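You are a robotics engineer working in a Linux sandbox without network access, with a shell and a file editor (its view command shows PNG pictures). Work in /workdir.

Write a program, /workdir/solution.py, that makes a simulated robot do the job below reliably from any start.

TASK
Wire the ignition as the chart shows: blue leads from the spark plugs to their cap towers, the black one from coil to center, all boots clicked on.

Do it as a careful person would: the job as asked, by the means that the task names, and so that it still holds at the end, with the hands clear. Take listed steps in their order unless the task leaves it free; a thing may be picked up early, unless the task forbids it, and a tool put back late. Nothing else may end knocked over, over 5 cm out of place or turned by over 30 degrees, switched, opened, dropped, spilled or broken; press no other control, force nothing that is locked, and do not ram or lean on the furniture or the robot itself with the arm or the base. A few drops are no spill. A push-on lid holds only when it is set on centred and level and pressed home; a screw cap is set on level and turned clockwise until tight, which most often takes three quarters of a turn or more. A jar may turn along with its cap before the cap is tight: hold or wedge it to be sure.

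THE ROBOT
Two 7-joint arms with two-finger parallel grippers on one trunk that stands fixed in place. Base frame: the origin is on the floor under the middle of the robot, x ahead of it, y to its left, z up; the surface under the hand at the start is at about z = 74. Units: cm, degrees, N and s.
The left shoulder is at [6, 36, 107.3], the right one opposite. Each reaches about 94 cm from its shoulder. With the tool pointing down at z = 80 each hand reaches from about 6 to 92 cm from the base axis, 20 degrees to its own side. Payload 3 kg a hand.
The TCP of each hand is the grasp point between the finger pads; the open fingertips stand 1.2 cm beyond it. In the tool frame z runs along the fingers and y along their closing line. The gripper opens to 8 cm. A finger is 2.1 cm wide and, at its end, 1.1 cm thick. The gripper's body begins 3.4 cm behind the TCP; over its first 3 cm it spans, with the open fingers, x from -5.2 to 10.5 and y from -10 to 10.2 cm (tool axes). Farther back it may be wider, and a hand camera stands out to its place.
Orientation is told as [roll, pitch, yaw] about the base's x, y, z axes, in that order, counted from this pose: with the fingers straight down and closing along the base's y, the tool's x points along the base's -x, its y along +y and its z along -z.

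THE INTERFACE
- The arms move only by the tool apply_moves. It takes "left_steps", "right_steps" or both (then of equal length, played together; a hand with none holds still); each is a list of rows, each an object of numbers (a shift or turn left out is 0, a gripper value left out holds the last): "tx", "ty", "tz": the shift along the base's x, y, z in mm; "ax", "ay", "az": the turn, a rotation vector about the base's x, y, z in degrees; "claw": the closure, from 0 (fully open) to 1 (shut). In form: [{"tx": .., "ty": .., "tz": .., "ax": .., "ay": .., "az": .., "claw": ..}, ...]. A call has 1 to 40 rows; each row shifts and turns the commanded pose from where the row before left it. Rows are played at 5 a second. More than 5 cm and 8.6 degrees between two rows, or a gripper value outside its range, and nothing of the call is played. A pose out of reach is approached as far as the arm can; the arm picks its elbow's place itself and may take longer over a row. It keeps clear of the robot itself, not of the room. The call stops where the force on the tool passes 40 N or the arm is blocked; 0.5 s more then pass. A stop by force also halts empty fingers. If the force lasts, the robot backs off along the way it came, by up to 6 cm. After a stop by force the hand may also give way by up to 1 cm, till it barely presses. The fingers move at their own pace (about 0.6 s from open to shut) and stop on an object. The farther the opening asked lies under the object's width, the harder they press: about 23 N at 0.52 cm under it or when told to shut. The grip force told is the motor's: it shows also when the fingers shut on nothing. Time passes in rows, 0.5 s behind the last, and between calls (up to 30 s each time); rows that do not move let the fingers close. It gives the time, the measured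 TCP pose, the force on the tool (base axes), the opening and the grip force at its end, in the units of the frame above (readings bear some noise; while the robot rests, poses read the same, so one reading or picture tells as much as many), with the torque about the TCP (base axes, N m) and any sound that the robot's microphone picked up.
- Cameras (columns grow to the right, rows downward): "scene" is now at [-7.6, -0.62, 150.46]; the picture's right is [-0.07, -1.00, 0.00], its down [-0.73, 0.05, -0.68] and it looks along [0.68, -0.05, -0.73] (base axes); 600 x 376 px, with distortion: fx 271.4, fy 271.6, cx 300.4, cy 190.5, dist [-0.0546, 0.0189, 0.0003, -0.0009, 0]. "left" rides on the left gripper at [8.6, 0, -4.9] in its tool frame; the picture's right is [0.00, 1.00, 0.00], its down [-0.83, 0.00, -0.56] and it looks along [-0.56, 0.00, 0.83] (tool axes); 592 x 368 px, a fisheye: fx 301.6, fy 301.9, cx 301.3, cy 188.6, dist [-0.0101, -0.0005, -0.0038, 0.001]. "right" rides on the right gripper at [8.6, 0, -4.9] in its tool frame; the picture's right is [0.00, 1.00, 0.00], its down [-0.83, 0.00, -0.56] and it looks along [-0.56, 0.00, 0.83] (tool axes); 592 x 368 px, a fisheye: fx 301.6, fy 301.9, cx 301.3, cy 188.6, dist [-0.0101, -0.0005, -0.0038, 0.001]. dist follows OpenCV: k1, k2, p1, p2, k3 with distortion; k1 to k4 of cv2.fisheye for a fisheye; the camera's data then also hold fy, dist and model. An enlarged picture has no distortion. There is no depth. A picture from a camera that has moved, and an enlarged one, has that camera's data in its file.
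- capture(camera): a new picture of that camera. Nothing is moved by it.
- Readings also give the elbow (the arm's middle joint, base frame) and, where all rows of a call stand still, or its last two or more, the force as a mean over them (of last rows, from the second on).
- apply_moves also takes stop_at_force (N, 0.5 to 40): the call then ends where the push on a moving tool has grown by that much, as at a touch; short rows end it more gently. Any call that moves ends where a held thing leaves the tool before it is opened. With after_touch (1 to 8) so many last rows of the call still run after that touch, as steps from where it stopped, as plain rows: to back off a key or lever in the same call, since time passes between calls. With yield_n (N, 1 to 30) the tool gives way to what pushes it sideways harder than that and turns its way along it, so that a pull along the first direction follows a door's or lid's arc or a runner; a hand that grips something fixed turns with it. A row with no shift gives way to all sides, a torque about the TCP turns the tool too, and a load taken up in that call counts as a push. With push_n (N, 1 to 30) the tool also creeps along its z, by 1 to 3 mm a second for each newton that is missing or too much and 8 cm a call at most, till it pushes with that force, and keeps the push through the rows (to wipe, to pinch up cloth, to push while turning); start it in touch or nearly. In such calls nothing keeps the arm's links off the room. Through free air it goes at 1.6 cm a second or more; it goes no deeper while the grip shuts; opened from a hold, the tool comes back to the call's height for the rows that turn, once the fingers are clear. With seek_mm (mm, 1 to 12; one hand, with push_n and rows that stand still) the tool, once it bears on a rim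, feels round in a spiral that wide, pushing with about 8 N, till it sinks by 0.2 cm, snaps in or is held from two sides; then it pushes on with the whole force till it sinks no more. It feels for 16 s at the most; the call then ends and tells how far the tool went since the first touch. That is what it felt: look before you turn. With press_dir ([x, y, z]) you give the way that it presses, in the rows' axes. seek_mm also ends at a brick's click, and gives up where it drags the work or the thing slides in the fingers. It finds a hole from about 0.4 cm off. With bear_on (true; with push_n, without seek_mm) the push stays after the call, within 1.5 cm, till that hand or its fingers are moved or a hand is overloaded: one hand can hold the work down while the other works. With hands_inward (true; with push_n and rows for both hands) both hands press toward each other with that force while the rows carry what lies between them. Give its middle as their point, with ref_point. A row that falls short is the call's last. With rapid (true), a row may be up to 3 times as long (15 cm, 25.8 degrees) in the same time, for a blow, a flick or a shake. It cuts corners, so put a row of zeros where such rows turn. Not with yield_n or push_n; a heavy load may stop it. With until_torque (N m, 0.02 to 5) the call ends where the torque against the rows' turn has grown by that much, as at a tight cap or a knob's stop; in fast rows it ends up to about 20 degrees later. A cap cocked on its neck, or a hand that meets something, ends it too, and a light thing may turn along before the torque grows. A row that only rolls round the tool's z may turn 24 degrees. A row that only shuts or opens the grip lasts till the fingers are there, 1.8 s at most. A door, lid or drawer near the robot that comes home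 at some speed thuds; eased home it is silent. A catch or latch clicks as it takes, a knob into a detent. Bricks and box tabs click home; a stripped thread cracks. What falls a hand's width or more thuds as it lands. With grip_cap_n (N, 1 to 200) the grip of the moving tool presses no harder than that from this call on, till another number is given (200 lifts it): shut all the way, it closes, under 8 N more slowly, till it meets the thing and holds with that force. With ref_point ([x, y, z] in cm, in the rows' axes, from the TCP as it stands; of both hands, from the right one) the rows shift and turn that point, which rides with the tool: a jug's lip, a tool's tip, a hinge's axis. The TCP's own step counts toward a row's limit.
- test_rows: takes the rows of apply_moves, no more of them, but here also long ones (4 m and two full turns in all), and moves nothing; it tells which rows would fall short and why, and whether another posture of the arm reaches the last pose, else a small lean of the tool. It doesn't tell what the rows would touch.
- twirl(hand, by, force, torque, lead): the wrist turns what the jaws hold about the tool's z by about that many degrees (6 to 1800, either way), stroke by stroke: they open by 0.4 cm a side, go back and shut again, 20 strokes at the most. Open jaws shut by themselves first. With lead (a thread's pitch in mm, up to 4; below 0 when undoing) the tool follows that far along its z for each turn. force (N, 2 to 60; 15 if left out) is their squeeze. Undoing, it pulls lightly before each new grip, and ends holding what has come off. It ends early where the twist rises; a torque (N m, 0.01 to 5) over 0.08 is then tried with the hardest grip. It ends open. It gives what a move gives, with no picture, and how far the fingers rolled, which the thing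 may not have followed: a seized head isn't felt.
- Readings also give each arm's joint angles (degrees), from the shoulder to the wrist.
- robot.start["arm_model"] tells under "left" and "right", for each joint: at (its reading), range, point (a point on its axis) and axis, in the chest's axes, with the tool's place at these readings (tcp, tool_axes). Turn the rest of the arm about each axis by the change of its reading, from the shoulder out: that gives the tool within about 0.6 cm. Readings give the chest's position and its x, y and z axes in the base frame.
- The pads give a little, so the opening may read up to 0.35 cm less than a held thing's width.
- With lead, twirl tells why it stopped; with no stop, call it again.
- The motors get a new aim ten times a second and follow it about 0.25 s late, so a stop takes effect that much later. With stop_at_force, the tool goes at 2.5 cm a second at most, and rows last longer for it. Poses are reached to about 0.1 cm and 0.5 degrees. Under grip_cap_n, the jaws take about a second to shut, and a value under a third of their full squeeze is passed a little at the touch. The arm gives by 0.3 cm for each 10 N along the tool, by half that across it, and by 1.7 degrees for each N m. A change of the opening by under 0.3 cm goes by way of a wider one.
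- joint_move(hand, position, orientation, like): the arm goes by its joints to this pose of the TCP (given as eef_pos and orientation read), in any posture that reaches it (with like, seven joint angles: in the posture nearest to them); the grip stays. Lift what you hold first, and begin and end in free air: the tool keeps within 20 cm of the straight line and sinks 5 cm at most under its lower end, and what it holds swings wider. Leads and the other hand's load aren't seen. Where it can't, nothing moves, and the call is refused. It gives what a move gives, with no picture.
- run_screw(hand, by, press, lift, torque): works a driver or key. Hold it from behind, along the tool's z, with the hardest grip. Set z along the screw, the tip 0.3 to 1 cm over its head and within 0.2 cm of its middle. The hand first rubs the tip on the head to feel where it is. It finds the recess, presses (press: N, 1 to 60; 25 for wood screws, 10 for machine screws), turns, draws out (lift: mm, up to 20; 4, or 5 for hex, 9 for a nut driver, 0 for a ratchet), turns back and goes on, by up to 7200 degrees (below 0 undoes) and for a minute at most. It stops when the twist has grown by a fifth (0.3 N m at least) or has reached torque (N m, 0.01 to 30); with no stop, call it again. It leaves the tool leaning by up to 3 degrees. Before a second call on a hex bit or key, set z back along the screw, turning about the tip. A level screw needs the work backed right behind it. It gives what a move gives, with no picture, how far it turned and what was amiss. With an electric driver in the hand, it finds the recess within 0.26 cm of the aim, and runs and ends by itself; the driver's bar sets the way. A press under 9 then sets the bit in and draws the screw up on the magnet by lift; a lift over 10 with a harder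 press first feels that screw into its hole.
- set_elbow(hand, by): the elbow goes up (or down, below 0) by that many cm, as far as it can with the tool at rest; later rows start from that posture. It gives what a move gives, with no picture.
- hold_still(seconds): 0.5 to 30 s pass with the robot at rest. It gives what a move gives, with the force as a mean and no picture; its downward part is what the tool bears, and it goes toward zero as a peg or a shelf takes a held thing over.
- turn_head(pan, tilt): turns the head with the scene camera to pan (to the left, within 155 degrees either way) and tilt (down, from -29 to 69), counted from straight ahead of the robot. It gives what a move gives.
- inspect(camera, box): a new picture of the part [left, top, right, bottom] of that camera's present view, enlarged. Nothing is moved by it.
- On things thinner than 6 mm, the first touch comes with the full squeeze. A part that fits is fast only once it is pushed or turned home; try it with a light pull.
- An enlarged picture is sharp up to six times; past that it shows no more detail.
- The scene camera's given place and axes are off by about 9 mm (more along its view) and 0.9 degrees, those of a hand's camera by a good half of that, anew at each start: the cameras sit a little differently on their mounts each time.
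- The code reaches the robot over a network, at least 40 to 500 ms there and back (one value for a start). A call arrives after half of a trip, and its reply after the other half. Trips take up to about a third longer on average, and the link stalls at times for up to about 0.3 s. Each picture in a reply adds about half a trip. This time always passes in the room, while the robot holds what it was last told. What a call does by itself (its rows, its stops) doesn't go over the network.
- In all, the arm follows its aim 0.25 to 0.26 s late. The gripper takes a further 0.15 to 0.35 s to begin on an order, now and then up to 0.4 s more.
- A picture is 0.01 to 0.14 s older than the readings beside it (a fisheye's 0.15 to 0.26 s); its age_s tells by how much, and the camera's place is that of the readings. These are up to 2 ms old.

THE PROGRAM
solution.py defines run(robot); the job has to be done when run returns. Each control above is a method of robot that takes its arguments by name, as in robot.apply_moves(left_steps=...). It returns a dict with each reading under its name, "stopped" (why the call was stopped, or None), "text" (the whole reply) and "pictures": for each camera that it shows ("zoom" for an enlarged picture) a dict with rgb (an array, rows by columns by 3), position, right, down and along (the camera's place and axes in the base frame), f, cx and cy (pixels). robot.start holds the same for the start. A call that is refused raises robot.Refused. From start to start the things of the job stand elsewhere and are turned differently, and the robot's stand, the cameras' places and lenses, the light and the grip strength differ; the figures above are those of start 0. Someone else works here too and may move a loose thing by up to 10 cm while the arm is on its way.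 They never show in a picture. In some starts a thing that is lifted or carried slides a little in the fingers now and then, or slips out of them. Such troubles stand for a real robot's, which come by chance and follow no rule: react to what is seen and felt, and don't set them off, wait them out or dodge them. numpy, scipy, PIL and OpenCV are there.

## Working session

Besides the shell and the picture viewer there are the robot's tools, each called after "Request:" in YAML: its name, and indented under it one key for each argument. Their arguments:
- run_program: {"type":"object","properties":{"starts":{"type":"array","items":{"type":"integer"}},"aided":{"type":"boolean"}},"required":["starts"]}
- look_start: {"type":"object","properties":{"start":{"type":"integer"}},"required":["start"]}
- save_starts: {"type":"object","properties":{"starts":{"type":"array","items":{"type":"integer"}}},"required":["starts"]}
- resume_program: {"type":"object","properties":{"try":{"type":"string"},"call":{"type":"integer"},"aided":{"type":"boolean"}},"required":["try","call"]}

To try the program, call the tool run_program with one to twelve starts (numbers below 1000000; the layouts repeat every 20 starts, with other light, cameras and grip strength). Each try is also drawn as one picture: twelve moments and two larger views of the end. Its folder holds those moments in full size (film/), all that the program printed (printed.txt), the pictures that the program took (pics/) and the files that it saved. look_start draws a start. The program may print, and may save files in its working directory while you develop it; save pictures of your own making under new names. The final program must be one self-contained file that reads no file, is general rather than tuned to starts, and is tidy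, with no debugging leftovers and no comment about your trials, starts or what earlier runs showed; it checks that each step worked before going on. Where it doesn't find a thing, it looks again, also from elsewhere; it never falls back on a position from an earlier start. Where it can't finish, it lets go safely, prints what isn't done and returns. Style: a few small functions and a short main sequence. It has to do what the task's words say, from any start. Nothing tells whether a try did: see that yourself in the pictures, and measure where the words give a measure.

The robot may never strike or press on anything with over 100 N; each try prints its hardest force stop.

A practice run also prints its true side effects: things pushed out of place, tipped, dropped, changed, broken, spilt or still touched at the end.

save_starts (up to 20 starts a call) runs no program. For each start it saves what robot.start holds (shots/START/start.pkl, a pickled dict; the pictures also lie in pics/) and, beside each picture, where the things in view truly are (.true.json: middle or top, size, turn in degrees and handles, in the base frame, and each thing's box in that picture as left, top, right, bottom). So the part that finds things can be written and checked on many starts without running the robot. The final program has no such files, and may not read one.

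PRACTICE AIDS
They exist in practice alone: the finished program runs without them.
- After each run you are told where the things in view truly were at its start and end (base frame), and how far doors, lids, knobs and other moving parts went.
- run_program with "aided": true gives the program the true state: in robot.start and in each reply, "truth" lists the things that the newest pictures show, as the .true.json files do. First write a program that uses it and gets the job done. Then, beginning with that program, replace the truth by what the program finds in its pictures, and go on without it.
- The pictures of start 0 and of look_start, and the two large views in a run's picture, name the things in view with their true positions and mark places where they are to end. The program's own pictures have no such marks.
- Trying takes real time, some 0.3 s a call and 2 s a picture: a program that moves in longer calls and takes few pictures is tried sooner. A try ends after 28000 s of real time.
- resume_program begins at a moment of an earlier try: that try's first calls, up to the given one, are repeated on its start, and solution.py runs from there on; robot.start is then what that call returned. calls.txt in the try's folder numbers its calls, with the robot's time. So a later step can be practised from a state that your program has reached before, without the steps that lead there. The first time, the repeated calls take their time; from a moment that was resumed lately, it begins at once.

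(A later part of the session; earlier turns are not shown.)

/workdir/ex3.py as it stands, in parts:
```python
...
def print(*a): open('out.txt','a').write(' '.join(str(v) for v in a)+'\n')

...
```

```bash
cd /workdir && cat main.py | head -420
```

```text
"""Wires the ignition as its chart shows.

One hand lifts a lead by a boot, the other catches the boot that hangs below, and each clicks its boot on.
Lengths are in cm, angles in degrees. A boot's frame lies in its elbow: the cable leaves along x, the mouth faces -z.
"""
from collections import namedtuple
from contextlib import suppress
from itertools import islice

import cv2
import numpy as np
from scipy.ndimage import map_coordinates
from scipy.optimize import least_squares, linear_sum_assignment, minimize
from scipy.spatial.transform import Rotation as Rot

X, Y, Z = np.eye(3)
TABLE = 74
WORK_AREA = np.array([62, 0, TABLE])
SIDE = {'left': 1, 'right': -1}
HAND = {1: 'left', -1: 'right'}
LENGTH = {'blue': 35, 'black': 30}
OPEN, WIDE, AJAR, SHUT = 0, .3, .66, 1
MID_YAW = -55
GOOD_FIT = .4

End = namedtuple('End', 'hand seat')
Lead = namedtuple('Lead', 'name colour first second waiting route')


class Trouble(Exception):
    """A step that did not work."""


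# Geometry

def turn(yaw=0, pitch=0, roll=0):
    return Rot.from_euler('xyz', [roll, pitch, yaw], degrees=True)


def bearing(vector):
    return np.degrees(np.arctan2(vector[1], vector[0]))


class Pose:
    def __init__(self, at=0 * X, turned=turn()):
        self.at, self.turned = np.array(at, float), turned

    def __mul__(self, other):
        if isinstance(other, Pose):
            return Pose(self * other.at, self.turned * other.turned)
        return self.at + self.turned.apply(other)

    def __add__(self, shift):
        return Pose(self.at + shift, self.turned)

    def inv(self):
        return Pose(-self.turned.inv().apply(self.at), self.turned.inv())

    def yaw(self):
        return bearing(self.turned.apply(X))

    def raised(self, height):
        return self + max(height - self.at[2], 0) * Z

    def gap(self, other):
        return np.linalg.norm(self.at - other.at), np.degrees((self.turned.inv() * other.turned).magnitude())


def wrist(hand, turned):
    """A turn as a yaw, counted round the way that this hand's wrist goes, and a lean."""
    lowest = MID_YAW * SIDE[hand] - 180
    yaw = (2 * bearing(turned.as_quat()[[3, 2]]) - lowest) % 360 + lowest
    return np.r_[yaw, (turn(-yaw) * turned).as_rotvec(degrees=True)]


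def within_reach(hand, pose):
    """The pose, drawn back from the other arm's side and towards the shoulder as far as a hand that points down needs it."""
    pose += SIDE[hand] * max(-14 - SIDE[hand] * pose.at[1], 0) * Y
    out = (pose.at - [6, 36 * SIDE[hand], 0]) * [1, 1, 0]
    radius = 7 + np.sqrt(72 ** 2 - (pose.at[2] - 86) ** 2)
    return pose + out * min(radius / np.linalg.norm(out) - 1, 0)


def row_count(hand, start, end, step):
    yaw, *lean = wrist(hand, start.turned) - wrist(hand, end.turned)
    return 1 + int(max(start.gap(end)[0] / step, (abs(yaw) + np.linalg.norm(lean)) / 8.4))


def rows(hand, start, end, count):
    angles = np.linspace(wrist(hand, start.turned), wrist(hand, end.turned), count + 1)
    turns = [turn(a[0]) * Rot.from_rotvec(a[1:], degrees=True) for a in angles]
    steps = [np.r_[10 * (end.at - start.at) / count, (b * a.inv()).as_rotvec(degrees=True)] for a, b in zip(turns, turns[1:])]
    return [dict(zip(('tx', 'ty', 'tz', 'ax', 'ay', 'az'), step.tolist())) for step in steps]


# The shapes of the parts, as convex pieces with a shade. The board's frame lies amid the tips of the cap's towers.

def lathe(*profile):
    """Points on a body of revolution, from (height, radius) pairs."""
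    a = np.linspace(0, 2 * np.pi, 32, endpoint=False)
    return np.vstack([np.c_[r * np.cos(a), r * np.sin(a), h + 0 * a] for h, r in profile])


def placed(parts):
    return [(cloud + offset, shade) for shape, offset in parts for cloud, shade in shape]


BOOT = [(lathe((-2.6, .98), (-2.24, .98)), 220),
        (lathe((-2.24, .89), (.27, .89), (.5, .82), (.7, .63), (.83, .35), (.87, .08)), 220),
        (lathe((0, .7), (.8, .7), (2.3, .5), (2.4, .38))[:, ::-1], 220)]
STUD = [(lathe((-2, .5), (-.85, .5), (-.73, .42)), 20), (lathe((-.73, .3), (-.27, .315), (0, .22)), 220)]
PLUG = [(lathe((-2.15, .75), (-1.9, .75)), 220)] + STUD
TOWER = [(lathe((-2.9, .89), (-2.1, .89), (-2, .82)), 220)] + STUD
RING = [turn(150 - 60 * i).apply(5 * X) for i in range(6)]
ROW = [np.array([-14, 11.5 - 4.6 * i, -5.1]) for i in range(6)]
CENTRE, COIL, MID_ROW = 1.9 * Z, np.array([1, -14.5, .7]), np.mean(ROW, 0)
TIPS = [(TOWER, p) for p in RING + [CENTRE]] + [(PLUG, p) for p in ROW] + [(TOWER, COIL)]
PARTS = [([(lathe((-6.5, 6.5), (-4, 6.5)), 20)] + placed(TIPS[:7]), 0 * X),
         (placed((PLUG, p - MID_ROW) for p in ROW), MID_ROW),
         ([(lathe((-12.6, 2.5), (-4.4, 2.5)), 20)] + TOWER, COIL)]
BOARD = placed(PARTS)
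SEATED = .85 * Z
GRASP = Pose(-.5 * Z, turn(0, -7))


# Seeing

def edges(image):
    """Edge directions, doubled so that it does not matter which side is the brighter."""
    down, right = np.gradient(cv2.GaussianBlur(np.log(np.float32(image) + 25), (0, 0), 1), axis=(0, 1))
    slope = np.atleast_3d(right + 1j * down)
    size = np.linalg.norm(slope, axis=2)
    field = (slope ** 2).sum(2) / (size + 1e-4) / (size + .05)
    return np.float32(np.dstack([field.real, field.imag]))


def axes_of(picture):
    return np.array([picture[k] for k in ('right', 'down', 'along')])


class View:
    """An enlarged picture. The mount is the camera's error in place and turn, in the camera's own frame."""

    def __init__(self, picture, camera, frame, mount):
        self.picture, self.camera, self.frame, self.rgb = picture, camera, frame, picture['rgb']
        self.f, self.centre = picture['f'], np.array([picture['cx'], picture['cy']])
        self.edges = edges(self.rgb)
        self.correct(mount)

    def correct(self, mount):
        self.axes = Rot.from_rotvec(mount[3:] @ self.frame, degrees=True).apply(axes_of(self.picture))
        self.eye = self.picture['position'] + mount[:3] @ self.frame

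    def project(self, points):
        seen = (points - self.eye) @ self.axes.T
        return seen[..., :2] / np.maximum(seen[..., 2:], .1) * self.f + self.centre

    def ray(self, pixel):
        ray = np.r_[(pixel - self.centre) / self.f, 1] @ self.axes
        return ray / np.linalg.norm(ray)

    def scale(self, point):
        return self.f / np.linalg.norm(point - self.eye)

    def shows(self, point):
        return (abs(self.project(point) / self.rgb.shape[1::-1] - .5) < .45).all()

    def mask(self, colour, blur=.1):
        r, g, b = np.float32(cv2.GaussianBlur(self.rgb, (0, 0), .8)).transpose(2, 0, 1) + 3
        chosen = {'blue': (b > 1.5 * r) & (b > 1.2 * g),
                  'orange': (r > 1.9 * b) & (r < 2 * g) & (r > 1.3 * g),
                  'black': np.maximum(r, b) < .55 * np.median(g)}[colour]
        return cv2.GaussianBlur(np.float32(chosen), (0, 0), blur, borderType=cv2.BORDER_CONSTANT)

    def share(self, colour, point):
        """How much of the picture round that point has the colour."""
        return cv2.getRectSubPix(self.mask(colour, .4 * self.scale(point)), (1, 1), self.project(point)).item()

    def blobs(self, colour, size, height):
        """Places at that height where the colour is thick for its size, the nearest to the robot first."""
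        thick = np.uint8(self.mask(colour, size * self.scale(WORK_AREA)) > .72)
        rays = [self.ray(pixel) for pixel in cv2.connectedComponentsWithStats(thick)[3][1:]]
        return sorted((self.eye + ray * (height - self.eye[2]) / ray[2] for ray in rays if ray[2] < 0), key=lambda p: p[0])

    def cables(self, colour, middle):
        """Poses on the table round that point, turned either way along a cable that lies straight and on its own."""
        grid = middle + np.mgrid[-20:20:.25, -24:24:.25, 1:2].reshape(3, -1).T
        points = grid[map_coordinates(self.mask(colour), self.project(grid).T[::-1], order=0) > .5]
        for point in points[::8]:
            near = points[np.linalg.norm(points - point, axis=1) < 4]
            (across, along), axes = np.linalg.eigh(np.cov(near[:, :2].T, bias=True))
            if across < .2 and along > 4:
                yield from (Pose(near.mean(0) + .4 * Z, turn(bearing(way * axes[:, 1]))) for way in (1, -1))

    def match(self, shape, pose, reach):
        """Slides the shape's outline over the picture: the best score, and the pose so shifted."""
        pieces = [self.project(pose * cloud) for cloud, _ in shape]
        corner = np.floor(np.vstack(pieces).min(0)) - 5
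        size = np.int32(np.vstack(pieces).max(0) - corner + 6)
        if size.max() > 900:
            return 0, pose
        drawn = np.zeros(4 * size[::-1], np.uint8)
        for pixels, (_, shade) in zip(pieces, shape):
            cv2.fillConvexPoly(drawn, cv2.convexHull(np.int32((pixels - corner) * 4 + 2)), shade)
        pattern, pad = edges(cv2.resize(drawn, size, interpolation=cv2.INTER_AREA)), int(reach * self.scale(pose.at)) + 2
        window = cv2.warpAffine(self.edges, np.c_[np.eye(2), pad - corner], size + 2 * pad)
        scores = cv2.matchTemplate(window, pattern, cv2.TM_CCORR) / np.linalg.norm(pattern, axis=2).sum()
        _, best, _, (u, v) = cv2.minMaxLoc(scores[1:-1, 1:-1])
        fine = [(a - c) / (2 * min(a - 2 * b + c, -1e-9)) for a, b, c in (scores[v + 1, u:u + 3], scores[v:v + 3, u + 1])]
        pixel = self.project(pose.at) + [u, v] + np.clip(fine, -1, 1) + 1 - pad
        return best, Pose(self.eye + self.ray(pixel) * np.linalg.norm(pose.at - self.eye), pose.turned)

    def search(self, shape, guesses, reach):
        return sorted((self.match(shape, guess, reach) for guess in guesses), key=lambda m: -m[0])

    def refine(self, boot, stiffness):
        """Varies a boot's distance and, against the stiffness, its turn till its outline fits best."""
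        def trial(x):
            turned = boot.turned * Rot.from_rotvec(10 * x[1:], degrees=True)
            return self.match(BOOT, Pose(boot.at + .04 * x[0] * (boot.at - self.eye), turned), .5)

        return trial(minimize(lambda x: stiffness * x[1:] @ x[1:] - trial(x)[0], np.zeros(4), method='Nelder-Mead',
                              options=dict(initial_simplex=np.eye(5, 4) - .2, xatol=.05, maxfev=150)).x)

    def boot(self, guesses, reach, colour=None, stiffness=.002):
        """The pose of the boot that lies near one of the guesses, or None."""
        likely = (b for _, b in self.search(BOOT, guesses, reach) if not colour or self.share(colour, b * -Z) > .5)
        score, boot = max((self.refine(b, stiffness) for b in islice(likely, 3)), key=lambda m: m[0], default=(0, None))
        return boot if score > GOOD_FIT else None


class Pair(View):
    """A view backed by one from the side, which shows how far off a thing is and how it leans."""

    def __init__(self, front, side):
        vars(self).update(vars(front), side=side)

    def match(self, shape, pose, reach):
        aside, pose = self.side.match(shape, super().match(shape, pose, reach)[1], 5)
        score, pose = super().match(shape, pose, 1)
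        return (score + aside) / 1.8, pose


def spot_board(view):
    guesses = [Pose(cap + 4.2 * Z, turn(yaw)) for cap in view.blobs('orange', 2, TABLE + 9)[:3] for yaw in range(-30, 31, 2)]
    return next((board for score, board in view.search(BOARD, guesses, 4) if score > .1), None)


def adjust(views, board, mounts, parts, reach):
    """Finds the parts in all views, then solves for the board's pose and the cameras' mounts together."""
    seen = [(view, offset, *view.match(shape, board * Pose(offset), reach))
            for view in views for shape, offset in parts if view.shows(board * offset)]
    seen = [(view, offset, view.project(found.at), score / view.scale(found.at)) for view, offset, score, found in seen]

    def misfit(x):
        mounts.update(zip(mounts, x[4:].reshape(-1, 6)))
        for view in views:
            view.correct(mounts[view.camera])
        return np.concatenate([(view.project(x[:3] + turn(x[3]).apply(offset)) - pixel) * weight / (.04 * reach)
                               for view, offset, pixel, weight in seen] + [x[4:] / 1.5])

    x = least_squares(misfit, np.concatenate([board.at, [board.yaw()], *mounts.values()]), loss='cauchy').x
    return Pose(x[:3], turn(x[3])), np.median(abs(misfit(x)))


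def read_chart(view, board):
    """The plugs (0 is the left one) of the cap's towers, clockwise from tower 1, by matching the discs' digits."""
    discs = []
    for outline in cv2.findContours(np.uint8(view.mask('blue') > .5), cv2.RETR_EXTERNAL, cv2.CHAIN_APPROX_NONE)[0]:
        centre, radius = cv2.minEnclosingCircle(outline)
        if radius > 1.1 * view.scale(board * (20 * X)) and cv2.contourArea(cv2.convexHull(outline)) > 2.2 * radius ** 2:
            digit = cv2.resize(cv2.getRectSubPix(view.rgb[..., 0], (int(1.4 * radius),) * 2, centre), (28, 28))
            ray = view.ray(np.array(centre))
            discs.append((-ray[1:] / ray[0], digit))
    if len(discs) != 12:
        return None
    discs.sort(key=lambda disc: disc[0][1])
    middle = np.mean([place for place, _ in discs[:6]], 0)
    ring, row = sorted(discs[:6], key=lambda d: bearing(d[0] - middle)), sorted(discs[6:], key=lambda d: d[0][0])
    alike = np.array([[cv2.matchTemplate(a, b[3:-3, 4:-4], cv2.TM_CCOEFF_NORMED).max() for _, b in row] for _, a in ring])
    towers, plugs = linear_sum_assignment(-alike)
    return np.roll(plugs, -plugs.argmin()) if alike[towers, plugs].min() > .6 else None


# The robot

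class Cell:
    """The robot and what it knows: the board, the cameras' mounts, each hand's grip on a boot, a half fitted lead."""

    def __init__(self, robot):
        self.robot, self.now = robot, robot.start
        self.mounts = {camera: np.zeros(6) for camera in ('scene', *SIDE)}
        self.board, self.grips, self.half_fitted, self.mishaps = None, {}, False, 0

    def pose(self, hand):
        return Pose(self.now[hand + '_eef_pos'], turn(*self.now[hand + '_orientation'][::-1]))

    def boot(self, hand):
        return self.pose(hand) * self.grips[hand].inv()

    def upright(self, hand):
        return turn(wrist(hand, self.pose(hand).turned)[0])

    def skew(self, hand):
        """The roll, pitch and yaw of the boot in the fingers."""
        return self.grips[hand].turned.inv().as_euler('xyz', degrees=True)

    def holding(self, hand, boot):
        """The hand's pose for that pose of its boot, which keeps the roll that it has in the fingers."""
        return boot * Pose(turned=turn(roll=self.skew(hand)[0])) * self.grips[hand]

    def flaw(self, hand):
        """Over 1 where the grip is no good for pushing the boot on."""
        shift, angle = self.grips[hand].gap(GRASP)
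        return max(shift / 1.4, angle / 25, abs(self.now[hand + '_grip_width'] - 1.8) / .35)

    def heard(self, sound):
        return any(line.startswith('heard') and sound in line for line in self.now['text'].splitlines())

    def do(self, control, **arguments):
        try:
            self.now = getattr(self.robot, control)(**arguments)
        except self.robot.Refused as refusal:
            raise Trouble(refusal)
        lost = [hand for hand in self.grips if self.now[hand + '_grip_width'] < .25]
        for hand in lost:
            del self.grips[hand]
        if self.half_fitted and self.heard('pop'):
            self.half_fitted = False
            raise Trouble('a boot came off its terminal')
        if lost:
            raise Trouble(f'the {lost[0]} hand lost its boot')

    def play(self, steps, **options):
        self.do('apply_moves', **{hand + '_steps': some for hand, some in steps.items()}, **options)

    def move(self, paths, step=3, **options):
        """Takes one hand or both through lists of poses."""
        at, steps = {hand: self.pose(hand) for hand in paths}, {hand: [] for hand in paths}
        for poses in zip(*paths.values()):
            to = dict(zip(paths, poses))
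            count = max(row_count(hand, at[hand], to[hand], step) for hand in paths)
            steps, at = {hand: steps[hand] + rows(hand, at[hand], to[hand], count) for hand in paths}, to
        for i in range(0, max(map(len, steps.values())), 40):
            self.play({hand: steps[hand][i:i + 40] for hand in paths}, **options)
            if self.now['stopped'] or 'out of reach' in self.now['text']:
                break
        if max(self.pose(hand).gap(at[hand])[0] for hand in paths) > (1 if self.now['stopped'] else 2.5):
            raise Trouble(self.now['stopped'] or 'a hand fell short of its aim')

    def carry(self, paths, step=2.5):
        """Takes the held boots through lists of poses."""
        self.move({hand: [self.holding(hand, boot) for boot in path] for hand, path in paths.items()}, step)

    def lift(self):
        self.move({hand: [self.pose(hand).raised(TABLE + 23)] for hand in self.grips}, 1.5)

    def draw_up(self, hand):
        """Raises what the hand has just shut on a little, and lets go of it if it does not come along."""
        try:
            self.move({hand: [self.pose(hand) + 3 * Z]}, 1, stop_at_force=15)
        except Trouble:
            self.release(hand, AJAR)
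            raise

    def release(self, hand, claw):
        self.grips.pop(hand, None)
        self.play({hand: [{'claw': claw}]})

    def park(self, hand):
        """Opens the hand, draws it back along its fingers and takes it home, to a posture that suits the next move."""
        now, home = self.pose(hand), Pose([52, 34 * SIDE[hand], 105])
        if now.gap(home)[0] > 1:
            self.release(hand, min(AJAR, max(1 - self.now[hand + '_grip_width'] / 8, 0)))
            clear = within_reach(hand, Pose(now * (15 * Z), self.upright(hand)).raised(100))
            self.move({hand: [now * Pose(6 * Z), clear] * int(now.at[2] < 110) + [home]}, 4)
            self.do('joint_move', hand=hand, position=home.at.tolist(), orientation=[0, 0, 0], like=[2, -12, 0, 135, 0, 56, 2])

    def park_empty(self):
        """Parks the empty hands. A hand that reaches over to the other side makes way first."""
        for hand in sorted(SIDE, key=lambda hand: SIDE[hand] * self.pose(hand).at[1]):
            if hand in self.grips:
                self.move({hand: [within_reach(hand, self.pose(hand))]})
            else:
                self.park(hand)

    def look(self, camera, point, half):
        """A view of what lies within half of the point."""
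        self.do('hold_still', seconds=.5)
        whole = self.robot.capture(camera=camera)['pictures'][camera]
        seen, size = axes_of(whole) @ (point - whole['position']), np.array(whole['rgb'].shape[1::-1])
        distance = np.linalg.norm(seen)
        depth = seen[2] if camera == 'scene' else distance * np.sinc(np.arccos(seen[2] / distance) / np.pi)
        pixel = np.clip(whole['f'] * seen[:2] / depth + [whole['cx'], whole['cy']], 0, size)
        box = np.clip(pixel + whole['f'] * np.arctan(half / distance) * np.array([[-1], [1]]), 0, size)
        zoom = self.robot.inspect(camera=camera, box=np.int32(box).ravel().tolist())['pictures']['zoom']
        return View(zoom, camera, axes_of(whole), self.mounts[camera])

    def views(self, point, half):
        """Views of a place, as many as are asked for: from the head, then from each hand."""
        yield self.look('scene', point, half)
        for hand, side in SIDE.items():
            self.move({hand: [Pose([50, 16 * side, 108], turn(0, bearing([point[0] - 41, 113 - point[2]]) - 58))]})
            view = self.look(hand, point, half)
            self.park(hand)
            yield view

    def find(self, name, point, half, reader):
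        for view in self.views(point, half):
            found = reader(view)
            if found is not None:
                return found
        raise Trouble(f'no {name} is to be seen')


# The job

def survey(cell):
    """Finds the board, then measures it and the cameras' mounts from close by. Returns the views taken."""
    board = cell.find('ignition board', WORK_AREA, 32, spot_board)
```

```bash
cd /workdir && cat main.py | tail -n +421
```

```text
    middle = board * [-6.5, -2, -2]
    views = [cell.look('scene', middle, 16)]
    for hand, side in SIDE.items():
        for place, yaw, pitch in (([-7.5, -1, 14], 0, 0), ([-9.5, -1, 8], 0, -25),
                                  ([-5.5, -1 - 3 * side, 10], -60 * side, 0), ([-5.5, -1 + 3 * side, 10], 45 * side, 0)):
            cell.release(hand, OPEN)
            cell.move({hand: [board * Pose(place, turn(yaw, pitch))]})
            views.append(cell.look(hand, middle, 16))
            if len(views) == 2:
                board = spot_board(views[-1]) or board
        cell.park(hand)
    for parts, reach in ((PARTS, 3), (PARTS, 1), (TIPS, .5), (TIPS, .25)):
        board, misfit = adjust(views, board, cell.mounts, parts, reach)
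    if misfit > 2:
        raise Trouble('the views of the board do not agree')
    cell.board = board
    return views


def terminal(board, side, tip, yaw):
    return End(HAND[side], board * Pose(tip + SEATED, turn(yaw)))


def blue_lead(board, plug, tower, yaw):
    """Its second boot waits beside the cap, then goes high over the plug and round the outside of the towers."""
    side, tip = np.sign(yaw), ROW[plug]
    leaving = np.clip(bearing((20 * Y if side > 0 else -9.5 * Y) - tip), -28, 28)
    outward = np.array([8, 10 * side - tip[1], 0])
    waiting, *route = [board * Pose(tip + shift, turn(135 * side)) for shift in
                       ([19, -19 * side, 15.6], [7, -3 * side, 24.5], outward + np.sqrt(25.5 ** 2 - outward @ outward) * Z)]
    return Lead(f'lead {plug + 1}', 'blue', terminal(board, side, tip, leaving), terminal(board, -side, RING[tower], yaw), waiting, route)


def plan(cell, views):
    """The leads in the order of fitting: far towers first, each cable round the side of the cap that its tower is on."""
    board = cell.board
    plugs = cell.find('wiring chart', board * (20 * X), 20, lambda view: read_chart(view, board))
    marked = np.argmin([sum(view.share('orange', board * (.52 * tip - 3 * Z)) for view in views) for tip in RING])
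    leads = [blue_lead(board, plugs[tower - marked], tower, yaw)
             for tower, yaw in ((2, 105), (3, -80), (1, 105), (4, -105), (0, 105), (5, -105))]
    return leads + [Lead('coil lead', 'black', terminal(board, 1, CENTRE, -110), terminal(board, -1, COIL, 180),
                         board * Pose([0, -25, 10.5], turn(110)), [board * Pose(COIL + [-3, 0, 15.6], turn(145))])]


def grab(cell, hand, boot, grip):
    """Shuts the hand on a boot. grip(boot) is the hand's pose for that."""
    cell.move({hand: [grip(boot) * Pose(2.8 * Z)]})
    cell.move({hand: [grip(boot)]}, 1, stop_at_force=10)
    cell.grips[hand] = boot.inv() * cell.pose(hand)
    cell.play({hand: [{'claw': SHUT}, {}]})


def seize(cell, hand, boot, grip):
    """Closes in on a boot, looks at it once more and grabs it."""
    cell.move({hand: [grip(boot) * Pose(4 * Z)]})
    view = cell.look(hand, boot.at, 7)
    boot = view.boot([boot], 2) or view.boot([boot + share * (view.eye - boot.at) for share in (-.3, -.15, .15, .3, .4)], 3)
    if boot is None:
        raise Trouble('the boot is not where it was')
    grab(cell, hand, boot, grip)


def by_barrel(boot):
    return boot * GRASP


def by_sleeve(boot):
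    return Pose(boot * (2.2 * X), turn(boot.yaw())).raised(TABLE + 1.4)


def by_sleeve_reversed(boot):
    return by_sleeve(boot) * Pose(turned=turn(180))


def fits_in(cell, hand, pose):
    """Whether the hand can come down to that pose: upright, within its wrist's range, clear of the board and the chart."""
    yaw, *lean = wrist(hand, pose.turned)
    tops = np.vstack([cloud + 1.7 * Z for cloud, _ in BOARD] + [np.linspace([15, -30, 0], [15, 30, 0])])
    x, y, z = (pose.inv() * (cell.board * tops)).T
    in_the_way = (abs(x + 2.6) < 8.2) & (abs(y) < 10.3) & (z > 3)
    return np.linalg.norm(lean) < 25 and abs(yaw - MID_YAW * SIDE[hand]) < 150 and not in_the_way.any()


def beside_board(cell, point):
    x, y, _ = cell.board.inv() * point
    return -28 < x < 14 and abs(y) < 60 and (abs(y) > 20.5 or x < -21.5)


def times_in(noted, point):
    return sum(np.linalg.norm(point - other) < 2 for other in noted)


def choose_boot(cell, colour, noted):
    """Where to try next: first a boot that has just come to lie there, then the outermost, last one that was tried before."""
    views = [cell.look('scene', cell.board * [-7, 32 * side, -13], 28) for side in HAND]
    places = [p for view in views for p in view.blobs(colour, .55, TABLE + 2) if beside_board(cell, p)]
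    if not places:
        raise Trouble(f'no loose {colour} boot is to be seen')
    noted.extend(places * (not noted))
    middle = cell.board.at[1]
    place = min(places, key=lambda p: (times_in(noted, p), p[1] < middle, p[0] / 10 - abs(p[1] - middle)))
    noted.extend([place] * 2)
    return place


def pick(cell, colour, noted):
    """Takes a lead off the table by one boot."""
    place = choose_boot(cell, colour, noted)
    hand = HAND[np.sign(place[1] - cell.board.at[1])]
    cell.release(hand, AJAR)
    cell.move({hand: [Pose(place + [0, 0, 24]), Pose(place + [0, 0, 13])]})
    guesses = [Pose(place + (Z if abs(roll) < 90 else -Z), turn(yaw, 0, roll))
               for roll in range(-135, 136, 45) for yaw in range(0, 360, 15)]
    boot = cell.look(hand, place, 7).boot(guesses, 3, colour)
    if boot is None:
        raise Trouble(f'what lies there is no {colour} boot')
    grip = next((grip for grip in (by_barrel, by_sleeve, by_sleeve_reversed) if fits_in(cell, hand, grip(boot))), None)
    if grip is None:
        raise Trouble('there is no room to take that boot')
    cell.move({hand: [grip(boot).raised(TABLE + 15)]})
    seize(cell, hand, boot, grip)
    cell.draw_up(hand)


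def aside(cell, hand, ahead, height):
    """A pose over the open table, beyond the parked leads."""
    return Pose([ahead, cell.board.at[1] + 42 * SIDE[hand], TABLE + height])


def pick_cable(cell, colour, noted):
    """Takes a lead by its cable, near the place that was tried last. Returns the hand that holds it."""
    options, last = [], noted[-1] if noted else WORK_AREA
    for hand, side in SIDE.items():
        middle = aside(cell, hand, 62, 0) * (-6 * side * Y)
        cell.move({hand: [aside(cell, hand, 52, 31)]})
        options += [(hand, pose) for pose in cell.look(hand, middle, 26).cables(colour, middle)
                    if beside_board(cell, pose.at) and fits_in(cell, hand, pose)]
        cell.park(hand)
    if not options:
        raise Trouble(f'no {colour} cable lies in the open')
    hand, pose = min(options, key=lambda o: (times_in(noted, o[1].at), np.linalg.norm(o[1].at - last), abs(o[1].yaw())))
    noted.append(pose.at)
    cell.release(hand, WIDE)
    cell.move({hand: [pose + 24 * Z, pose + 6 * Z]})
    cell.move({hand: [pose]}, 1, stop_at_force=10)
    cell.play({hand: [{'claw': SHUT}, {}]})
    if not .2 < cell.now[hand + '_grip_width'] < 1.5:
        raise Trouble('the hand missed the cable')
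    cell.draw_up(hand)
    over_pegs = [Pose([cell.board.at[0] + 6, pose.at[1], TABLE + height], pose.turned) for height in (20, 37)]
    cell.move({hand: [within_reach(hand, pose) for pose in over_pegs]}, 1, stop_at_force=15)
    return hand


def lay_out(cell, colour, noted):
    """Lays a lead down on the open table, where its boots are easy to get at."""
    if len(cell.grips) == 2:
        hang(cell, colour)
    hand, = cell.grips or [pick_cable(cell, colour, noted)]
    high = within_reach(hand, Pose(cell.pose(hand).at, cell.upright(hand)).raised(TABLE + 48))
    cell.move({hand: [high, aside(cell, hand, 58, 37), aside(cell, hand, 79, 5)]}, 1, stop_at_force=15)
    cell.park(hand)


def unplug(cell, lead):
    """Takes hold of the fitted boot of a lead whose other end did not go on."""
    hand, seat = lead.first
    if cell.grips:
        cell.lift()
        cell.carry({lead.second.hand: [lead.waiting]})
    cell.release(hand, AJAR)
    cell.move({hand: [by_barrel(seat).raised(TABLE + 25)]})
    seize(cell, hand, seat, by_barrel)
    cell.half_fitted = False
    cell.move({hand: [cell.pose(hand) + 3 * Z]}, 1)


def spread(cell, aside, height):
    """Holds the lead between both hands, its boots facing each other."""
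    cell.move({hand: [Pose([60, cell.board.at[1] + aside + 13 * side, height], turn(-90 * side - cell.skew(hand)[2])) * GRASP]
               for hand, side in SIDE.items()}, 2.5)


def hang(cell, colour):
    """Lifts the lead till it hangs from one hand, its free boot's top towards the other. Returns that boot's likely pose."""
    if len(cell.grips) == 2:
        cell.lift()
        spread(cell, 0, TABLE + 51)
        cell.release(max(SIDE, key=cell.flaw), OPEN)
        cell.park_empty()
    hand, = cell.grips
    side, boot, top = SIDE[hand], cell.boot(hand), TABLE + LENGTH[colour]
    near, middle = boot * (5 * X), boot * (17 * X)
    middle[:2] += np.clip([64, cell.board.at[1] + 36 * side] - middle[:2], [-8, -8], [14, 8])
    lift = [within_reach(hand, Pose([*place[:2], height], cell.upright(hand)))
            for place, height in ((near, TABLE + 20), (middle, top + 3), (middle, top + 11)) if height > boot.at[2] + 2]
    yaw = cell.skew(hand)[0] - 90 * side
    held = within_reach(hand, Pose([58, cell.board.at[1] + 29 * side, top + 25], turn(yaw)) * Pose(-6 * X))
    cell.move({hand: lift + [cell.holding(hand, held)]}, 2.5)
    return Pose(held * [11.7, 0, 7 - LENGTH[colour]], turn(90 * side, -94))


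def untwist(cell, hand, colour, expected):
    """Moves the hanging lead till the top of its free boot faces the empty hand. Returns that boot's pose."""
    holder, = cell.grips
    guesses = [expected * Pose(nearer * Z, turn(roll=roll)) for nearer in (-5, 0, 4) for roll in range(-120, 121, 20)]
    for leeway in (5, 7, 10, 15):
        front, side = (cell.look(camera, expected.at, 12) for camera in (hand, 'scene'))
        boot = Pair(front, side).boot(guesses, 9, colour) or front.boot(guesses, 9, colour)
        if boot is None:
            raise Trouble('the free boot is not to be seen')
        twist = (expected.turned.inv() * boot.turned).as_rotvec(degrees=True)[0]
        if abs(twist) < 15 and boot.gap(expected)[0] < leeway:
            return boot
        cell.move({holder: [within_reach(holder, Pose(expected.at, turn(-twist)) * Pose(-boot.at) * cell.pose(holder))]}, 1)
    raise Trouble('the free boot hangs twisted')


def catch(cell, colour):
    """Hangs the lead, takes its free boot with the other hand and brings both boots upright."""
    expected = hang(cell, colour)
    side, = (SIDE[holder] for holder in cell.grips)
    hand = HAND[-side]
    cell.release(hand, WIDE)
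    cell.move({hand: [Pose([62, cell.board.at[1] - 7 * side, 108], turn(110 * side)), by_barrel(expected) * Pose(10 * Z)]})
    boot = untwist(cell, hand, colour, expected)
    cell.move({hand: [by_barrel(boot) * Pose(5 * Z)]})
    grab(cell, hand, boot, by_barrel)
    spread(cell, 10 * side, TABLE + 28.6)
    for hand in sorted(SIDE, key=cell.flaw, reverse=True):
        check_grip(cell, hand)


def check_grip(cell, hand):
    """Looks whether the boot has slid in the fingers, and allows for that."""
    boot = cell.boot(hand)
    view = cell.look(hand, boot.at, 5)
    seen = view.boot([boot], 2, stiffness=.04) or view.boot([boot * Pose(turned=turn(0, a)) for a in range(-60, 61, 10)], 2)
    if seen and max(np.divide(seen.gap(boot), (.3, 8))) > 1:
        cell.grips[hand] = seen.inv() * cell.pose(hand)
    if cell.flaw(hand) > 1:
        raise Trouble(f'the {hand} hand needs a better grip')


def click_on(cell, end):
    """Pushes the held boot on till it clicks: feeling for the terminal if it bears on its rim, harder if it is nearly home."""
    hand, seat = end
    for _ in range(3):
        cell.carry({hand: [seat + 4.75 * Z]})
        check_grip(cell, hand)
        cell.carry({hand: [seat + 2.25 * Z]}, 1.5)
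        cell.play({hand: [{'tz': -4}] * 9}, stop_at_force=20)
        if not cell.heard('snap'):
            cell.play({hand: [{}] * 5}, push_n=20, seek_mm=8, press_dir=[0, 0, -1])
        if not cell.heard('snap') and cell.boot(hand).gap(seat)[0] < .8:
            cell.play({hand: [{'tz': -3}] * 8}, stop_at_force=35)
        if cell.heard('snap'):
            return cell.release(hand, AJAR)
        cell.move({hand: [cell.pose(hand) + 2 * Z]}, 1)
    raise Trouble('the boot does not click on')


def fit(cell, lead):
    """Clicks on the first boot while the other hand waits beside the cap, then the second."""
    (first, near), (second, far) = lead.first, lead.second
    cell.carry({first: [near.raised(TABLE + 25), near + 4.75 * Z], second: [lead.waiting + 3 * Z, lead.waiting]}, 3)
    click_on(cell, lead.first)
    cell.half_fitted = True
    cell.park(first)
    cell.carry({second: [within_reach(second, pose) for pose in lead.route + [far * Pose([3, 0, 10.75])]] + [far + 4.75 * Z]})
    click_on(cell, lead.second)
    cell.half_fitted = False


def wire(cell, lead):
    """Fits one lead. After a slip or a miss it goes on from what the hands still hold; when stuck it lays the lead out."""
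    noted, stuck = [], 0
    for _ in range(20):
        held = len(cell.grips)
        try:
            cell.park_empty()
            if cell.half_fitted:
                unplug(cell, lead)
            elif stuck == 3:
                lay_out(cell, lead.colour, noted)
            if not cell.grips:
                pick(cell, lead.colour, noted)
            catch(cell, lead.colour)
            return fit(cell, lead)
        except Trouble as trouble:
            print(f'{lead.name}: {trouble}')
            cell.mishaps += 1
            stuck = stuck % 3 + 1 if len(cell.grips) == held else 0
    if cell.grips and not cell.half_fitted:
        lay_out(cell, lead.colour, noted)
    raise Trouble(f'{lead.name} cannot be fitted')


def press_home(cell, leads, hand='right'):
    """Presses on every fitted boot with the shut fingertips, since a lead that swings loose can tug at the others."""
    cell.play({hand: [{'claw': SHUT}]})
    for _, seat in (end for lead in leads for end in (lead.first, lead.second)):
        over = Pose(seat.at + 3.5 * Z)
        cell.move({hand: [over.raised(TABLE + 25), over]}, 2)
        cell.play({hand: [{'tz': -2}] * 14}, stop_at_force=20)
        cell.move({hand: [over.raised(TABLE + 25)]}, 2)
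    cell.park(hand)


def unseen(cell, leads):
    """The leads of which a boot is not to be seen on its terminal from any side."""
    ends = [(lead, end) for lead in leads for end in (lead.first, lead.second)]
    for view in cell.views(cell.board * [-6.5, -2, -2], 16):
        ends = [(lead, end) for lead, end in ends if view.share(lead.colour, end.seat.at) < .5]
        if not ends:
            break
    return sorted({lead.name for lead, _ in ends})


def run(robot):
    cell, undone = Cell(robot), ['all leads']
    try:
        cell.park_empty()
        leads = plan(cell, survey(cell))
        undone = [lead.name for lead in leads]
        for lead in leads:
            wire(cell, lead)
            undone.remove(lead.name)
        cell.park_empty()
        if cell.mishaps:
            press_home(cell, leads)
        undone = unseen(cell, leads)
    except Trouble as trouble:
        print('Stopped:', trouble)
        for hand in SIDE:
            with suppress(Trouble):
                cell.park(hand)
    print('Not done: ' + ', '.join(undone) if undone else 'All seven leads are clicked on.')
```

Request:
resume_program:
  try: "028_start141"
  call: 505
  aided: true

```text
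start 141: the program ran to its end; ended at 975 s after 102 calls; force stops 0; side effects: none; picture: runs/030_start141/film.png
truly, at the start (base frame, cm): blue spark lead middle [64.0, 16.5, 75.6]; blue lead boot middle [80.4, 16.5, 76.3], turned 180.0 degrees; blue lead boot middle [47.6, 16.5, 76.3], turned 0.0 degrees; blue spark lead middle [64.0, 21.3, 75.6]; blue lead boot middle [80.4, 21.3, 76.3], turned 180.0 degrees; blue lead boot middle [47.6, 21.3, 76.3], turned 0.0 degrees; blue spark lead middle [64.0, 26.1, 75.6]; blue lead boot middle [80.4, 26.1, 76.3], turned 180.0 degrees; blue lead boot middle [47.6, 26.1, 76.3], turned 0.0 degrees; blue spark lead middle [64.0, 30.9, 75.6]; blue lead boot middle [80.4, 30.9, 76.3], turned 180.0 degrees; blue lead boot middle [47.6, 30.9, 76.3], turned 0.0 degrees; blue spark lead middle [64.0, -33.8, 75.6]; blue lead boot middle [80.4, -33.8, 76.3], turned 180.0 degrees; blue lead boot middle [47.6, -33.8, 76.3], turned 0.0 degrees; blue spark lead middle [64.0, -38.6, 75.6]
truly, at the end (base frame, cm): blue spark lead middle [64.0, -8.5, 85.2]; blue lead boot middle [56.1, 1.6, 81.9], turned -23.0 degrees; blue lead boot middle [69.4, -10.6, 87.1], turned -103.0 degrees; blue spark lead middle [63.3, -0.4, 83.7]; blue lead boot middle [69.3, 0.6, 87.1], turned 105.0 degrees; blue lead boot middle [56.1, -11.5, 81.9], turned 33.0 degrees; blue spark lead middle [69.1, -16.9, 85.3]; blue lead boot middle [56.1, -16.4, 81.9], turned 8.0 degrees; blue lead boot middle [73.9, -8.1, 87.1], turned -79.0 degrees; blue spark lead middle [67.4, 3.6, 83.2]; blue lead boot middle [73.8, -1.9, 87.1], turned 97.0 degrees; blue lead boot middle [56.1, -2.4, 81.9], turned 23.0 degrees; blue spark lead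 middle [62.2, -13.8, 84.6]; blue lead boot middle [65.0, -8.1, 87.1], turned -103.0 degrees; blue lead boot middle [56.1, -7.5, 81.9], turned -21.0 degrees; blue spark lead middle [65.4, 7.8, 85.4]
z [82.0, 87.1, 87.1, 81.9, 81.9, 87.1, 87.1, 81.9, 87.1, 82.0]
pull 6 False
pull 9 False
pull 7 False
pull 5 False
z [82.0, 87.1, 87.1, 82.2, 81.9, 87.1, 87.2, 81.9, 87.1, 82.0]
[55.56, -2.6, 84.82] ['stopped in row 14 (righanged by as much as']
[73.88, -2.49, 90.04] ['stopped in row 14 (righanged by as much as']
[55.77, -16.3, 84.81] ['stopped in row 14 (righanged by as much as']
[73.9, -7.4, 89.99] ['stopped in row 14 (righanged by as much as']
[55.53, -11.85, 84.86] ['stopped in row 14 (righanged by as much as']
[69.72, -0.15, 89.98] ['stopped in row 14 (righanged by as much as']
[55.75, 1.98, 84.8] []
[69.74, -10.07, 90.01] ['stopped in row 14 (righanged by as much as']
[55.57, 6.51, 84.8] ['stopped in row 14 (righanged by as much as']
[65.43, -2.4, 90.0] ['stopped in row 14 (righanged by as much as']
[55.83, -7.0, 84.78] ['stopped in row 14 (righanged by as much as']
[65.3, -7.31, 90.0] ['stopped in row 14 (righanged by as much as']
[69.67, -5.1, 91.81] ['stopped in row 14 (righanged by as much as']
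[70.9, -19.03, 91.1] ['stopped in row 14 (righanged by as much as']
z [81.9, 87.1, 87.1, 81.9, 81.9, 87.1, 87.1, 81.9, 87.1, 81.9]
[]
```

```bash
cd /workdir && sed -i "s/cell.play({hand: \[{'tz': -2}\] \* 14}, stop_at_force=20)/cell.play({hand: [{'tz': -2}] * 18}, stop_at_force=20)/" main.py && grep -n "'tz': -2" main.py && cp main.py solution.py && cp main.py main_v25.py && python3 -c "import solution; print('ok')" && python3 mock.py 2>&1 | tail -5
```

```text
725:        cell.play({hand: [{'tz': -2}] * 18}, stop_at_force=20)
ok
lead 1 left [55.5  6.5 83. ] 28 [65.2 -2.5 88.1] 105
lead 4 right [55.5 -7.3 83. ] -27 [65.2 -7.5 88.1] -105
coil lead left [69.5 -5.  90. ] -110 [ 70.5 -19.5  88.8] 180
All seven leads are clicked on.
277 2317
```

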